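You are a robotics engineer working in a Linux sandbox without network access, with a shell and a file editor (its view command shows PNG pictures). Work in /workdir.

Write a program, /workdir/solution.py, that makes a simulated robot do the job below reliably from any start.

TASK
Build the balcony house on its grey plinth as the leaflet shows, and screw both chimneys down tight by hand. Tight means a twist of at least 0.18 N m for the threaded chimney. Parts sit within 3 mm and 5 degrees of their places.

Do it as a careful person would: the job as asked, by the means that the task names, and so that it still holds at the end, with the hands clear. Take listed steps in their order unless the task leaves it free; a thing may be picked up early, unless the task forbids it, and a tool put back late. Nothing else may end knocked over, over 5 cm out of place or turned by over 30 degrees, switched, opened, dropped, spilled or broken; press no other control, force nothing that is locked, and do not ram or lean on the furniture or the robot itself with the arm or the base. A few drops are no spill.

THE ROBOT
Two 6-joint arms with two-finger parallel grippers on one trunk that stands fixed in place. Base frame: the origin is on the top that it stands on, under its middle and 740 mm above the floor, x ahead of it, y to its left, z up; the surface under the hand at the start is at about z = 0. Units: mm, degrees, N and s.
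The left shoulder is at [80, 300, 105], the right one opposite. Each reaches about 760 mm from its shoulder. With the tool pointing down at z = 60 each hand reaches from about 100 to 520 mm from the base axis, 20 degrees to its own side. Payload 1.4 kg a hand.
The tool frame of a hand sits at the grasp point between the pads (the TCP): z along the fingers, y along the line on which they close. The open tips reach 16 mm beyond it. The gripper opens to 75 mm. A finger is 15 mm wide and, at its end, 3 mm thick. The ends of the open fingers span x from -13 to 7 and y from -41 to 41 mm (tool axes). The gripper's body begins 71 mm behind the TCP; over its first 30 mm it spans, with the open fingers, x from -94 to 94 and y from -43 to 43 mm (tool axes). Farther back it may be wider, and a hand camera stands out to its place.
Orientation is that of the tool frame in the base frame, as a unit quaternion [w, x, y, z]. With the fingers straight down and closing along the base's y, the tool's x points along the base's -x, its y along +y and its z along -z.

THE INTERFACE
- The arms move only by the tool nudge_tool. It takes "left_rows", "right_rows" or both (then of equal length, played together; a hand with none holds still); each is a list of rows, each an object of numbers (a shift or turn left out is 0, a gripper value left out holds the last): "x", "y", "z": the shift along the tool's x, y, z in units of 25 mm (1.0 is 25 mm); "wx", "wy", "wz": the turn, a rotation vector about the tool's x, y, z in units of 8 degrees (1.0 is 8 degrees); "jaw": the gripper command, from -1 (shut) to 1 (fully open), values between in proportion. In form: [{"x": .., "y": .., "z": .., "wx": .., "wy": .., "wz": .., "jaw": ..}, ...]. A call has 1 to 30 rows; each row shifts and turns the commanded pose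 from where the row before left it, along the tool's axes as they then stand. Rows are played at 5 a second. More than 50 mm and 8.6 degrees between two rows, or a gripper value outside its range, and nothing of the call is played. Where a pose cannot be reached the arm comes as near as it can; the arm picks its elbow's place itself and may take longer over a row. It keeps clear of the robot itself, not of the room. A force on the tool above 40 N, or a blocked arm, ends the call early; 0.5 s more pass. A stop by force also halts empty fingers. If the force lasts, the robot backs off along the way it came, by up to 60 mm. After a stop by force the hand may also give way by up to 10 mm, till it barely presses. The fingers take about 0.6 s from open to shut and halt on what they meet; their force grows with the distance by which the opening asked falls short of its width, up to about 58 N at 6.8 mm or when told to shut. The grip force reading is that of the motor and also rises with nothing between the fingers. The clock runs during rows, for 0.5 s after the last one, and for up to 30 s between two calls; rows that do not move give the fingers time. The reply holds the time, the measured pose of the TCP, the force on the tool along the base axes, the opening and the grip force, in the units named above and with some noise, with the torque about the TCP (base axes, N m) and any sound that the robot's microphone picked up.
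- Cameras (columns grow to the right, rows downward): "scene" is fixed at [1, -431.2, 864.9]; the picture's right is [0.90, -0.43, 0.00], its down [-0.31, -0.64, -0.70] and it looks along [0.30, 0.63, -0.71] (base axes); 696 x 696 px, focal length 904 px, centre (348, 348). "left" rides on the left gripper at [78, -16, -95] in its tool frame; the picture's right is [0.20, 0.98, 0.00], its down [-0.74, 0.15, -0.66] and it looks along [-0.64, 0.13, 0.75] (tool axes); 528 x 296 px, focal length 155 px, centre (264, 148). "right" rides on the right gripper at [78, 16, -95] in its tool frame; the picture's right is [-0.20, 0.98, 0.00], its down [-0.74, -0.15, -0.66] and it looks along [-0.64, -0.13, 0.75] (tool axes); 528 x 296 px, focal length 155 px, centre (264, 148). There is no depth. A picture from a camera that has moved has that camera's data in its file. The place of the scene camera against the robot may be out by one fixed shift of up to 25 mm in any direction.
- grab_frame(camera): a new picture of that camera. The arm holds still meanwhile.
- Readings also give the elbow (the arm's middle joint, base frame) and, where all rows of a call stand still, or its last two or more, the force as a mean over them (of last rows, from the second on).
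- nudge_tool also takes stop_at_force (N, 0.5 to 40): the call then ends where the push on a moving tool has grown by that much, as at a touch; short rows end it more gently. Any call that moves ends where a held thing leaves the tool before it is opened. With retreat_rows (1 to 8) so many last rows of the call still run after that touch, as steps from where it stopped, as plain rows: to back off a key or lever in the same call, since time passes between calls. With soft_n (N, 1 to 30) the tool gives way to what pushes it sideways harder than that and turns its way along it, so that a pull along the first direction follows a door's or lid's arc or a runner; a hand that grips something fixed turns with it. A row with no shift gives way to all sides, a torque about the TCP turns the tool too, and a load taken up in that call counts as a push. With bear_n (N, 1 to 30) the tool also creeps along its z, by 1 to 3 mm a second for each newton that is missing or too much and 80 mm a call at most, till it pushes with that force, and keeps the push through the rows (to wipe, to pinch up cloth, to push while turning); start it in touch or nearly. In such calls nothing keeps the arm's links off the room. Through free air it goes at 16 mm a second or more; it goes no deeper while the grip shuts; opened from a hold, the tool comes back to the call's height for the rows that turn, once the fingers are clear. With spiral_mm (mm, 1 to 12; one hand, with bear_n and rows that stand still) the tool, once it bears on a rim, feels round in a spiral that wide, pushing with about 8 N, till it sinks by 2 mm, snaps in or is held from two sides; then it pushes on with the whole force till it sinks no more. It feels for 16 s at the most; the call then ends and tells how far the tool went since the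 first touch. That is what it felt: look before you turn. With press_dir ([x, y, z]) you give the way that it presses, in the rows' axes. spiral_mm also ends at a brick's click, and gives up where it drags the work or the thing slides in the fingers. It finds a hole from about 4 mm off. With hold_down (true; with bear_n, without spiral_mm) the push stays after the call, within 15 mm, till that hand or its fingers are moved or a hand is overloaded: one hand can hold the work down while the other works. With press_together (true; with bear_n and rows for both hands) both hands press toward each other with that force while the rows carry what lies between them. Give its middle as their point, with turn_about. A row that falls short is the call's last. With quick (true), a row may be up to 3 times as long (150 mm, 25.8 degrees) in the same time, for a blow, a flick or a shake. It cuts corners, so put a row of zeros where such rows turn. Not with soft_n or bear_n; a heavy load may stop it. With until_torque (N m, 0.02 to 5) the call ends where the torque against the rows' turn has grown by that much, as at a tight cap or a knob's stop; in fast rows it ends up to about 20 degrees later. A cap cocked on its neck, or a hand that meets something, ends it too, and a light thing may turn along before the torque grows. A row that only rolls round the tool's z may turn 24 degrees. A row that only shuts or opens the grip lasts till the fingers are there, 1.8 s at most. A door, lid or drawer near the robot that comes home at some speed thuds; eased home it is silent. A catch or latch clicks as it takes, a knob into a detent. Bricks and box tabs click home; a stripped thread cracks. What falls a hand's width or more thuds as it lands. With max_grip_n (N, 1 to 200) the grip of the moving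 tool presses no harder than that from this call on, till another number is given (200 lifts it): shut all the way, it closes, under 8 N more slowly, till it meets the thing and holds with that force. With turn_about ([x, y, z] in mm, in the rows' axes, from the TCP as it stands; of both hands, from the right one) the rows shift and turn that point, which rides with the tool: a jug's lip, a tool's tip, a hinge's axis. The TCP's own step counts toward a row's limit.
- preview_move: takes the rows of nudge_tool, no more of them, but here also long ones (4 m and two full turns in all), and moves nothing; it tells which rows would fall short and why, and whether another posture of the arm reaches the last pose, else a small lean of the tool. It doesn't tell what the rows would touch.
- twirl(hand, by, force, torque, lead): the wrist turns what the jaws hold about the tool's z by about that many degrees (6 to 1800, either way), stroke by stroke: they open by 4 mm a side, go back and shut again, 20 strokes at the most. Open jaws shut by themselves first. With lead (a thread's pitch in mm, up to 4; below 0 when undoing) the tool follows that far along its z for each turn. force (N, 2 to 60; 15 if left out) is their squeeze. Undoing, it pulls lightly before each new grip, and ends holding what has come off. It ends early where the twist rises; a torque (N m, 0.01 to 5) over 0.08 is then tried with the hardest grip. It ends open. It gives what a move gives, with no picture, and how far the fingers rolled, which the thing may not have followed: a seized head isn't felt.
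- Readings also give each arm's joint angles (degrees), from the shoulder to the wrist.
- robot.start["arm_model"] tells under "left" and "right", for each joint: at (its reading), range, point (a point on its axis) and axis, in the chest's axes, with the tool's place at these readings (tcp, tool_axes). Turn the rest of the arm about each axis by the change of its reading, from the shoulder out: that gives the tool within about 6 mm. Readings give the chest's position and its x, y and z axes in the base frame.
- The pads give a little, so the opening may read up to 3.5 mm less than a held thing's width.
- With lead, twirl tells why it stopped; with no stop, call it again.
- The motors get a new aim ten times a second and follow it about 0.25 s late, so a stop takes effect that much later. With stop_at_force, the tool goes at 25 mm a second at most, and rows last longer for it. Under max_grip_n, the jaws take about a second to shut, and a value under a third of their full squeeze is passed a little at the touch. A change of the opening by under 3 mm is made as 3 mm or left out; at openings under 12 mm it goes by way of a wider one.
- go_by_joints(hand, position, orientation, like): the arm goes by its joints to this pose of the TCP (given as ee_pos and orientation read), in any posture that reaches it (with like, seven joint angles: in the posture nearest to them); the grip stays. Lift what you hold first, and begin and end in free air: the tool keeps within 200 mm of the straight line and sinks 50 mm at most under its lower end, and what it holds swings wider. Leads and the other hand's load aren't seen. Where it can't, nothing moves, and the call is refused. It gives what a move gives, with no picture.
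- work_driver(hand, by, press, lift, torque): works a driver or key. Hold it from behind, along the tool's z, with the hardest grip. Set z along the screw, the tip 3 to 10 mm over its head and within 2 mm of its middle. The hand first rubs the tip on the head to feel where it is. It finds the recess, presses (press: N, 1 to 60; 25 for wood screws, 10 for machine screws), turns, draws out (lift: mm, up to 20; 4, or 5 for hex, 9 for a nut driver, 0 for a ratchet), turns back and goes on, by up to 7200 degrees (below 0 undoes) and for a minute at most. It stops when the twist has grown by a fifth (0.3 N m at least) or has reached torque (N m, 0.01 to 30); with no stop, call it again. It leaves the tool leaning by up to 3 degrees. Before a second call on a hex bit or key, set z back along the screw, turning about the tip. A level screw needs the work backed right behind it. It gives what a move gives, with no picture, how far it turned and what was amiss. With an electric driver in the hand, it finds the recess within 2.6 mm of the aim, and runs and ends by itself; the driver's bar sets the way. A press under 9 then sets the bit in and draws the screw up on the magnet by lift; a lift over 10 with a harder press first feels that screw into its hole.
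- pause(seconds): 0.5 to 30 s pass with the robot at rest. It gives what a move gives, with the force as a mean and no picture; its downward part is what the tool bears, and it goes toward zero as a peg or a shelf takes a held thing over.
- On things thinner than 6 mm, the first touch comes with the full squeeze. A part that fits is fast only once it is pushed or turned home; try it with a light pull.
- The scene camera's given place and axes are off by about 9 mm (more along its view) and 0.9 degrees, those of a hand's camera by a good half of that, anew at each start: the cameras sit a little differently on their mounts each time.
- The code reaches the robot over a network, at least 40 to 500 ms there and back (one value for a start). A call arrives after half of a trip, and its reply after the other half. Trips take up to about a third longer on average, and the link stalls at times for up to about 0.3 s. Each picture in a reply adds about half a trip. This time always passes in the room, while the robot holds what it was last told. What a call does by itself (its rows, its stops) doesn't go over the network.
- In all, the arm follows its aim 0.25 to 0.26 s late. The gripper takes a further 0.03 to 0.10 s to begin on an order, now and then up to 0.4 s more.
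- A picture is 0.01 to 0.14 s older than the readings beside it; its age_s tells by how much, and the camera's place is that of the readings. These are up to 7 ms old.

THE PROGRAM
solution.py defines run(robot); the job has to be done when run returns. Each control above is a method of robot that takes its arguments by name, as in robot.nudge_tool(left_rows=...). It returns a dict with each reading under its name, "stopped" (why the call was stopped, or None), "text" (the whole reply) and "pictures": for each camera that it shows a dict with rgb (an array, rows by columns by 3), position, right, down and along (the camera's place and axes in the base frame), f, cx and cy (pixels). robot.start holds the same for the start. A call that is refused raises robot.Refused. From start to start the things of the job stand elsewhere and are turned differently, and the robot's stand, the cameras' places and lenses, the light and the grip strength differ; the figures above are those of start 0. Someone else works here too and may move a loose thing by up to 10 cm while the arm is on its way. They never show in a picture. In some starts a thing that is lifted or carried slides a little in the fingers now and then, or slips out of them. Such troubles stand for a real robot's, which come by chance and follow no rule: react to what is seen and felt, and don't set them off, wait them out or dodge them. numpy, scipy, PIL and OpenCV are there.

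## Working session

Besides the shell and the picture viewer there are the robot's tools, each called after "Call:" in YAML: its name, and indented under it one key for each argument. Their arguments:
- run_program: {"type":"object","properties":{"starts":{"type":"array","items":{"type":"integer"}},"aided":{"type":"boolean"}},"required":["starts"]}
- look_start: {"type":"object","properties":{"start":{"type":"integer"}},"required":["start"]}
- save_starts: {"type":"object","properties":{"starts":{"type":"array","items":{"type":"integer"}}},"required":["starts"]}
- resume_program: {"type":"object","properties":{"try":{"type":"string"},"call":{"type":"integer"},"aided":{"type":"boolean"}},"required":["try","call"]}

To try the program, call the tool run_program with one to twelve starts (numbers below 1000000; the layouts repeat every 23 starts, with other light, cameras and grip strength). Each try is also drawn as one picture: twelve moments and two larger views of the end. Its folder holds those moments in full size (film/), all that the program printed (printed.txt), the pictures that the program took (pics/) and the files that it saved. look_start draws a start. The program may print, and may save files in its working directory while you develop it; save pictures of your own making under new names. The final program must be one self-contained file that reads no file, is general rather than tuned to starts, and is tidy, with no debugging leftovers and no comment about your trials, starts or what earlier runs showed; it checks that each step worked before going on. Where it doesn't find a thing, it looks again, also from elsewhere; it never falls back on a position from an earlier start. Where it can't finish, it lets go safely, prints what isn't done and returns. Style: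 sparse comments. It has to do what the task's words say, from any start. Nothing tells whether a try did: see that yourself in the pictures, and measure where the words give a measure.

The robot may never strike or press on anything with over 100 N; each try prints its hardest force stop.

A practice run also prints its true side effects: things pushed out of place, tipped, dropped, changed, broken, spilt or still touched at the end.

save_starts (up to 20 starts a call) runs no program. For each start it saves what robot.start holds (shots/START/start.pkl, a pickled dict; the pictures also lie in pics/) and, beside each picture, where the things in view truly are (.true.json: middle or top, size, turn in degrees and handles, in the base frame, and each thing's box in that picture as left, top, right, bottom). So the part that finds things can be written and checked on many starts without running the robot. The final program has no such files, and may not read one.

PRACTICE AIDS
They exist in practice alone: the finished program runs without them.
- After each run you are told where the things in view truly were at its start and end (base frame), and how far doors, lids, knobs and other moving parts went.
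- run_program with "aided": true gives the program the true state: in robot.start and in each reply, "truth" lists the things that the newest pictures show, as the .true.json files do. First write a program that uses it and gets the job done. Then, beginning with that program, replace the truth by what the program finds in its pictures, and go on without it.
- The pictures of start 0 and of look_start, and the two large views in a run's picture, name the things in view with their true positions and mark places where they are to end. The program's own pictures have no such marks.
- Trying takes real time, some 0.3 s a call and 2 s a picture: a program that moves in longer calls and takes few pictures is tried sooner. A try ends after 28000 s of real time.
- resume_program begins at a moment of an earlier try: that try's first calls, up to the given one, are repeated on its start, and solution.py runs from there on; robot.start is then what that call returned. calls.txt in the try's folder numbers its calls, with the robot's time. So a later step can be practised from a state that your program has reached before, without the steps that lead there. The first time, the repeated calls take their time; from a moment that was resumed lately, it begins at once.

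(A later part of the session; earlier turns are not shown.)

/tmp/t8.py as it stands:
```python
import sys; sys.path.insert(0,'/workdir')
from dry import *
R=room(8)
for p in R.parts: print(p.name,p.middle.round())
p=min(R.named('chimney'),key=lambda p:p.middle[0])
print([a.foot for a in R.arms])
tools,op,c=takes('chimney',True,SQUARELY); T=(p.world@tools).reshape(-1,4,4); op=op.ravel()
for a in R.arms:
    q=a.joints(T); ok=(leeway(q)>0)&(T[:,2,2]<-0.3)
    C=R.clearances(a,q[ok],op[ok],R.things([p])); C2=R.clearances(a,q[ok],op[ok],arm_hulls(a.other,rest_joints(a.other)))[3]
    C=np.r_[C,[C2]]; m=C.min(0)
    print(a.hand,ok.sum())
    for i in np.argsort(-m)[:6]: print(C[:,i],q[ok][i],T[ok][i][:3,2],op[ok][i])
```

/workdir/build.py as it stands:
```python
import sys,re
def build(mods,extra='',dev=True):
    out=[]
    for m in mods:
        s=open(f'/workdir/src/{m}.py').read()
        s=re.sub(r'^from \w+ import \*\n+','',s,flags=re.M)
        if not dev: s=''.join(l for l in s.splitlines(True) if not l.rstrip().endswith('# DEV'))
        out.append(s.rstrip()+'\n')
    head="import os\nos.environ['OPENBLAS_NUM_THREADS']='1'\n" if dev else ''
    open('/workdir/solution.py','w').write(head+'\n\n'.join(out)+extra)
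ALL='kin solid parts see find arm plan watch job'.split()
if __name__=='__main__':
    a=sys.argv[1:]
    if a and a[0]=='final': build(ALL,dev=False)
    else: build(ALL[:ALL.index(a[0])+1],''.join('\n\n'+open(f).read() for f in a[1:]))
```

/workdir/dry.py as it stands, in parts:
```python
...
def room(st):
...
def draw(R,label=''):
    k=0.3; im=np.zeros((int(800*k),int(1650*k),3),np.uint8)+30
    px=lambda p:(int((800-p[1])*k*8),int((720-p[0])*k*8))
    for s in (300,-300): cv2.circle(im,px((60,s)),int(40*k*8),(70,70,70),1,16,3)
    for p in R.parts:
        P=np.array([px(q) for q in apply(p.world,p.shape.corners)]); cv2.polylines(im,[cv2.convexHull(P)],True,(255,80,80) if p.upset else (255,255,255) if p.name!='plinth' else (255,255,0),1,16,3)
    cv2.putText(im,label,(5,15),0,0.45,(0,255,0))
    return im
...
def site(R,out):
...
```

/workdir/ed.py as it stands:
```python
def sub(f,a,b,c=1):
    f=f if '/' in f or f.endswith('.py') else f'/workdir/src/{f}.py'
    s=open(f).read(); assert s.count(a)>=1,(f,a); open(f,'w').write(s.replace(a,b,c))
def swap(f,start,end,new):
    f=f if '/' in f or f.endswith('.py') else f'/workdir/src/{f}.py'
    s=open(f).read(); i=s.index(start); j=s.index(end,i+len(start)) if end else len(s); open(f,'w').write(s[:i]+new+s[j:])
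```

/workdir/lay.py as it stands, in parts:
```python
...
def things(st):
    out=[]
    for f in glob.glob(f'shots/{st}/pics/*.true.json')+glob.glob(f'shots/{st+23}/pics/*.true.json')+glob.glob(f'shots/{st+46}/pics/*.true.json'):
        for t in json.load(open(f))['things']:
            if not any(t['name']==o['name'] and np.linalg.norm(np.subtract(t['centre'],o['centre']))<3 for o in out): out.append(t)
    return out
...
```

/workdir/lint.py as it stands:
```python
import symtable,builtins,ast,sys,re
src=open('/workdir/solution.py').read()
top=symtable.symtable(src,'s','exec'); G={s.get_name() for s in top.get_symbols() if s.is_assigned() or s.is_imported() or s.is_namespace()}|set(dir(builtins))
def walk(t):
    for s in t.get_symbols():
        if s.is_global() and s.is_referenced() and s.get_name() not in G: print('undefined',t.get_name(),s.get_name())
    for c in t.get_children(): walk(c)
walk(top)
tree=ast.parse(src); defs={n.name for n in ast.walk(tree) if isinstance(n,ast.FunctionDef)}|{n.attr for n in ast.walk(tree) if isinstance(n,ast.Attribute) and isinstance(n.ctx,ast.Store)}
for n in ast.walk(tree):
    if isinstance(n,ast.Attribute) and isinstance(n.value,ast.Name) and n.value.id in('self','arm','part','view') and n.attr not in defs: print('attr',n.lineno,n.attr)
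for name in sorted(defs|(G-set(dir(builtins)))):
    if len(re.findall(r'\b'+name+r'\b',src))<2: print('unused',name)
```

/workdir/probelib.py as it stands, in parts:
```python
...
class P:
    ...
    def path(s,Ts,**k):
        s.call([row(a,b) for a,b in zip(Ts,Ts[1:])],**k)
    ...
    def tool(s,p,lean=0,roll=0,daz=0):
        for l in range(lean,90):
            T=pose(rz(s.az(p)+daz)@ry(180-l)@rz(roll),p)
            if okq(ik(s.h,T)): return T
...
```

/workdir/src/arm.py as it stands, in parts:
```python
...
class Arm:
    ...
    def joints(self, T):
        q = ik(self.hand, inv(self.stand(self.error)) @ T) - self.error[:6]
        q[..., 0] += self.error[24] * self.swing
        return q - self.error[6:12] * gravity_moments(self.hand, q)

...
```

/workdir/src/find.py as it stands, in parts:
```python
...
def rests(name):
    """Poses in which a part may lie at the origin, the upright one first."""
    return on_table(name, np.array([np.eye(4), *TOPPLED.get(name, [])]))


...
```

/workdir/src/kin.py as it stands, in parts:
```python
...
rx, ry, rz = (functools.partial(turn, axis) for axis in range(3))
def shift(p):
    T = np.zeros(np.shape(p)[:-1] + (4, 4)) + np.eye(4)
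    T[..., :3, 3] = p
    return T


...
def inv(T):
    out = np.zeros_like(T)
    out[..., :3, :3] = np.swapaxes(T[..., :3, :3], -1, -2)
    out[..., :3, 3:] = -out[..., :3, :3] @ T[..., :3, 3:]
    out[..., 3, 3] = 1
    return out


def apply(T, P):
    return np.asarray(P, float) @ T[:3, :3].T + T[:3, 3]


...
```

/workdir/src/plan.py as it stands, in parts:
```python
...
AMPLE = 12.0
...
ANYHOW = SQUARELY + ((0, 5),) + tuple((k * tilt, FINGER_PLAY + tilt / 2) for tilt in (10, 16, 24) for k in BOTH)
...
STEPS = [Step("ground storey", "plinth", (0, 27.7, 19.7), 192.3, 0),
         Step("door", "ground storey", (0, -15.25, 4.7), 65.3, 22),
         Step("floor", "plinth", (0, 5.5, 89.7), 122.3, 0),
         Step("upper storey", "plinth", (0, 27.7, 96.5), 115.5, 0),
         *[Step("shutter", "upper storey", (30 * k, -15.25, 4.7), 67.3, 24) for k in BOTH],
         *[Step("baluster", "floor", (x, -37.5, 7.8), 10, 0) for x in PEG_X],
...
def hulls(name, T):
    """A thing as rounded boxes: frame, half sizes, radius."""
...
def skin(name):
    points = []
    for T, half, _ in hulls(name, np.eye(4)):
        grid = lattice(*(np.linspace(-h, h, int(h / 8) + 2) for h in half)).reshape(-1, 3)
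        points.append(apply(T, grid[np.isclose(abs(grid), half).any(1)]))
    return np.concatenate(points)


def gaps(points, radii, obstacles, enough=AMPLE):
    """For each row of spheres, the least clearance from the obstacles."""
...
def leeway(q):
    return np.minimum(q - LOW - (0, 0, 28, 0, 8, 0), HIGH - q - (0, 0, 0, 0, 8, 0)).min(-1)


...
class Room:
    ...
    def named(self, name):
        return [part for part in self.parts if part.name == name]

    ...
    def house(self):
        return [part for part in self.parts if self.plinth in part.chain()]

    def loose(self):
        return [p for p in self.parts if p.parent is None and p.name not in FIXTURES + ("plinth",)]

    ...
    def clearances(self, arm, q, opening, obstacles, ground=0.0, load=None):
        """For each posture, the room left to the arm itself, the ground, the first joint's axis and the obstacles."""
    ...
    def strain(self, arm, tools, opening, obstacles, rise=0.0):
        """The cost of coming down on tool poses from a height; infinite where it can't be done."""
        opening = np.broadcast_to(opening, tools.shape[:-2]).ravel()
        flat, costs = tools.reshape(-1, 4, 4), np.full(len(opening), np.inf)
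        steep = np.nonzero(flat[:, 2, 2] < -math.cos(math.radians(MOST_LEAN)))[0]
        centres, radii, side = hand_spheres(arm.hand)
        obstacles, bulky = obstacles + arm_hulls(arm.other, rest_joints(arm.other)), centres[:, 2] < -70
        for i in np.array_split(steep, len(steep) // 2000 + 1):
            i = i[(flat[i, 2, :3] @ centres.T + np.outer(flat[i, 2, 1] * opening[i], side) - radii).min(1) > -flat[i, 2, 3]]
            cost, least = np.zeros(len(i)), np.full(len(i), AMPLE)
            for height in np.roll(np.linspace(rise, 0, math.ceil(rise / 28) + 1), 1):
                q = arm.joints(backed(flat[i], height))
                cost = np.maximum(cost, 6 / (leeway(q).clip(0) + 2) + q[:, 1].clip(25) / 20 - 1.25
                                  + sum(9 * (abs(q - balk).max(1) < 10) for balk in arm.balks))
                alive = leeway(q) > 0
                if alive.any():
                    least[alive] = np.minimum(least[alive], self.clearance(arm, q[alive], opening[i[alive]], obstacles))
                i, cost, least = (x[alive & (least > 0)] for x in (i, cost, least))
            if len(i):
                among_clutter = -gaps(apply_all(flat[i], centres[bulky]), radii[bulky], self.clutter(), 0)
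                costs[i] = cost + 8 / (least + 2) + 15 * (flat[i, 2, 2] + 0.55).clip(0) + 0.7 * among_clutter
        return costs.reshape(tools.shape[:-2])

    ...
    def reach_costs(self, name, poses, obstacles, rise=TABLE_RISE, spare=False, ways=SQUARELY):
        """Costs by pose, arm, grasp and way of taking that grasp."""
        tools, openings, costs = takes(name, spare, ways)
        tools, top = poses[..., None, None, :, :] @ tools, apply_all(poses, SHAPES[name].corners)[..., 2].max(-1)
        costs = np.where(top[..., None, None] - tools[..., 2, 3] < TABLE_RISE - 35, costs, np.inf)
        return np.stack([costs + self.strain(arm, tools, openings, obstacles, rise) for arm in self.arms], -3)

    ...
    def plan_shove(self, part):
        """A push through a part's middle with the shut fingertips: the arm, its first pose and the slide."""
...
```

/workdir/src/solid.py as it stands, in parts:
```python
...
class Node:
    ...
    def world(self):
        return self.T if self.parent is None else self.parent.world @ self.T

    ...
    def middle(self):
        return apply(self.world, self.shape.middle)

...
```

View /workdir/shots/8/pics/000_scene.png

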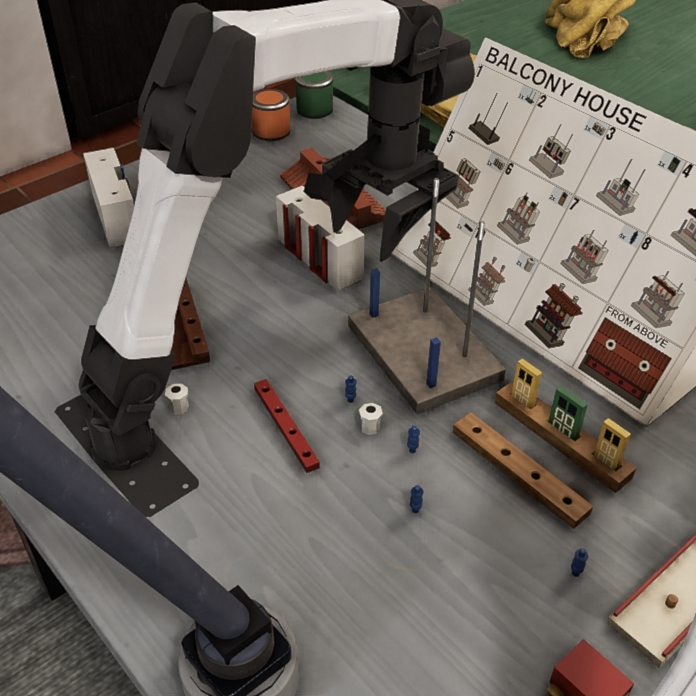

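```bash
cd /workdir && cat > /tmp/e2.py <<'EOF'
import sys; sys.path.insert(0,'/workdir')
from ed import *
swap('plan','''                cost = np.maximum(cost, 6 / (leeway(q)''','''                i, cost, least = (x[''','''                here = (6 / (leeway(q).clip(0) + 2) + q[:, 1].clip(25) / 20 - 1.25
                        + sum(9 * (abs(q - balk).max(1) < 10) for balk in arm.balks))
                alive = leeway(q) > 0
                if alive.any():
                    own, *others = self.clearances(arm, q[alive], opening[i[alive]], obstacles)
                    here[alive] -= 2 * own.clip(None, 0)
                    least[alive] = np.min([least[alive], own + AMPLE, *others], 0)
                cost = np.maximum(cost, here)
''')
EOF
python /tmp/e2.py; cat >> /tmp/t8.py <<'EOF'
t=time.time(); a,tool,slide=R.plan_shove(p); print(a.hand,tool[:3,3],tool[:3,2],slide,a.joints(tool),time.time()-t)
EOF
python /tmp/t8.py | tail -1; timeout 200 python dry.py "(8,1)"; (timeout 500 python dry2.py "range(0,8)" 1 > /tmp/dA.txt 2>&1 &); timeout 500 python dry2.py "range(8,16)" 2 > /tmp/dB.txt 2>&1; sleep 20; wc -l /tmp/d[AB].txt; grep -h "SHOVE\|!!!\|Error" /tmp/d[AB].txt | cut -c1-250
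```

```text
left [168.  314.4  17.1] [-0.4  0.1 -0.9] [-30.6  -8.1   0. ] [-10.6  -3.3 138.8  64.8 100.1  53.2] 0.4193155765533447
8 4s rows 580 rt 0.3 n17 low0.31 DRAG17/51 GROl56 DOOl56 FLOl35 uppl0 UPPl49 SHUl42 SHUl56 BALl0 BALl7 BALl7 BALl35 HANl7 ROOl35T3 CHIl42 chil(w22 27>22 up[0 0 1])T4^ CHIl42
1 3s rows 670 rt 0.2 n17 low0.20 uppr35 DRAG22/36 grol0 GROr56 DOOr56 FLOr35 UPPr49 SHUr49 SHUr42 BALr14 BALr28 BALr35 BALr42 HANr49 ROOr56 CHIr42 CHIr42
  77 /tmp/dA.txt
  78 /tmp/dB.txt
 155 total
3 roof 2 2s SHOVE roo r [13. 22.] lean 47 0s SHOVE roo r [-2. 26.] lean 53 0s SHOVE roo l [  4. -25.] lean 44 0s SHOVE roo l [26. -0.] lean 32 0s !!!! shoves
5 balu 1 1s !!!! neither hand can get at the baluster, even to push it['<module>', 'plan_shove']
7 balu 1 0s !!!! neither hand can get at the baluster, even to push it['<module>', 'plan_shove']
7 chim 1 0s !!!! neither hand can get at the chimney, even to push it['<module>', 'plan_shove']
9 shut 1 0s !!!! neither hand can get at the shutter, even to push it['<module>', 'plan_shove']
10 roof 2 2s SHOVE roo l [16. 51.] lean 52 1s SHOVE roo l [18. 20.] lean 31 0s SHOVE roo l [24. 13.] lean 37 0s SHOVE roo l [18. 19.] lean 26 0s !!!! shoves
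11 roof 1 0s !!!! neither hand can get at the roof, even to push it['<module>', 'plan_shove']
13 balu 1 1s SHOVE bal r [-4. 45.] lean 54 0s balr(w13 15>0 up[0 1 0])T1 BALr(w13 38>52 up[0 0 1])
14 roof 2 2s SHOVE roo l [25. -3.] lean 27 0s SHOVE roo l [13. 23.] lean 19 0s SHOVE roo l [15. 20.] lean 34 0s SHOVE roo l [26.  2.] lean 31 0s !!!! shoves
15 roof 2 2s SHOVE roo r [25. -3.] lean 39 1s SHOVE roo r [26.  6.] lean 38 1s SHOVE roo r [18. 20.] lean 50 1s SHOVE roo l [26.  4.] lean 24 0s !!!! shoves
```

```bash
cd /workdir && python -c "
import cv2,numpy as np
ims=[cv2.resize(cv2.imread(f'v/dry_{n}.png'),None,fx=1.3,fy=1.3) for n in ('5_bal','7_bal','7_chi','9_shu','11_roo','13_bal')]
cv2.imwrite('v/m.png',np.vstack([np.hstack(ims[i:i+2]) for i in (0,2,4)]))"
```

```text
(no output)
```

View /workdir/v/m.png

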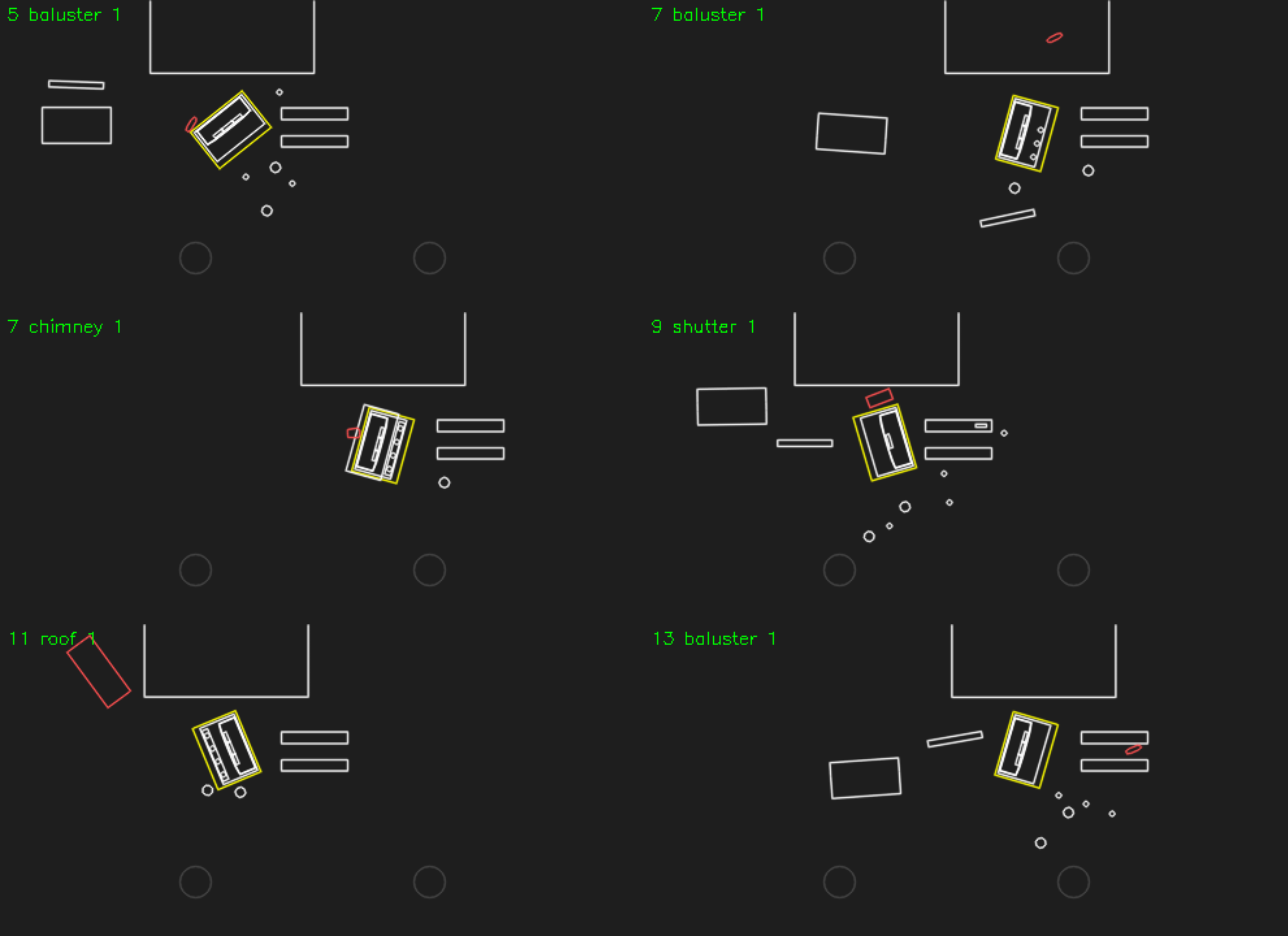

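```bash
cd /workdir && cat > dry3.py <<'EOF'
from dry import *
rng=np.random.default_rng(int(sys.argv[2])); ims=[]; tally=collections.Counter()
for st in eval(sys.argv[1]):
    R=room(st); out=[]; site(R,out); pl=R.plinth; seen=set()
    for s in STEPS:
        c=[p for p in R.loose() if p.name==s.name]
        if not c: continue
        p=c[0]; goal=R.named(s.host)[0].world@shift(s.seat)
        if s.name in ('door','baluster','chimney') and s.name not in seen:
            seen.add(s.name); im=draw(R,f'{st} {s.name}'); im=cv2.resize(im,None,fx=2,fy=2)
            for rep in range(14):
                while True:
                    T=rz(rng.uniform(0,360))@rests(s.name)[1]
                    T=shift((pl.middle+rng.normal(size=3)*90-apply(T,p.shape.middle))*(1,1,0))@T
                    if gaps(apply(T,skin(s.name))[None],0,R.things([p]))[0]>0.3 and gaps(apply(T,skin(s.name))[None],0,hulls('plinth',pl.world),99)[0]<15: break
                p.T=T; p.base=0.0; m=p.middle; res='grasp'
                for again in range(4):
                    if R.reach_costs(p.name,p.world,R.things(R.loose()),spare=True,ways=ANYHOW).min()<np.inf: break
                    try: a,tool,slide=R.plan_shove(p); p.T=shift(slide)@p.T; res='shove%d'%(again>0)
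                    except Setback: res='none'; break
                else: res='futile'
                tally[s.name,res]+=1
                cv2.circle(im,(int((800-m[1])*.6),int((720-m[0])*.6)),4,{'grasp':(0,255,0),'shove0':(0,160,255),'shove1':(255,160,255),'none':(255,0,0),'futile':(255,160,0)}[res],-1)
            c=int((800-pl.middle[1])*.6); ims.append(im[60:330,c-150:c+150])
        p.parent=pl; p.T=inv(pl.world)@goal
print(sorted(tally.items()))
cv2.imwrite(f'v/m{sys.argv[2]}.png',np.vstack([np.hstack(ims[i::3]) for i in range(3)])[...,::-1])
EOF
timeout 550 python dry3.py "(5,7,9,13)" 1
```

```text
[(('baluster', 'grasp'), 39), (('baluster', 'none'), 3), (('baluster', 'shove0'), 12), (('baluster', 'shove1'), 2), (('chimney', 'grasp'), 33), (('chimney', 'none'), 19), (('chimney', 'shove0'), 1), (('chimney', 'shove1'), 3), (('door', 'grasp'), 50), (('door', 'none'), 2), (('door', 'shove0'), 4)]
```

View /workdir/v/m1.png

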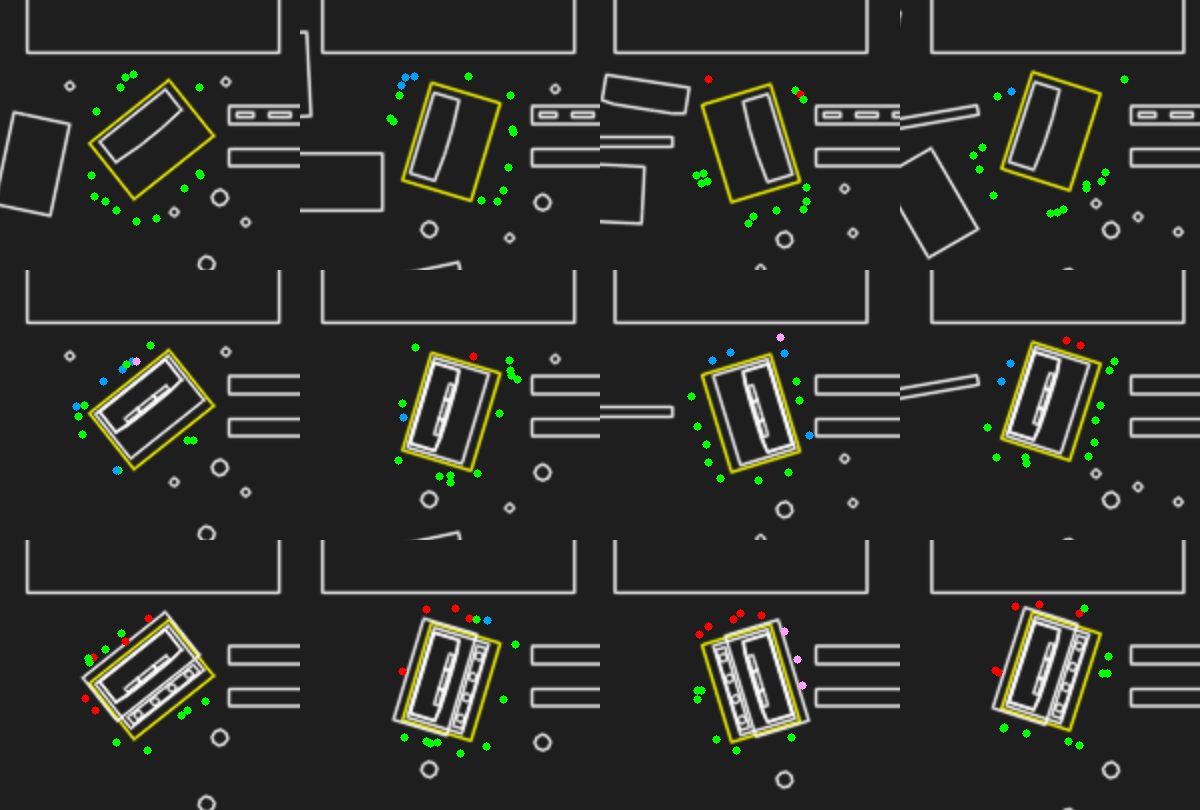

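```bash
cd /workdir && echo '{"clock": 2700}' > cfg.json && python build.py job dev.py && python lint.py; rm -f STOP; df -h /workdir | tail -1; du -sh runs
```

```text
unused __getattr__
unused io
unused persistent_id
unused persistent_load
/dev/vda        252G  2.7G   79G   4% /
1.2G	runs
```

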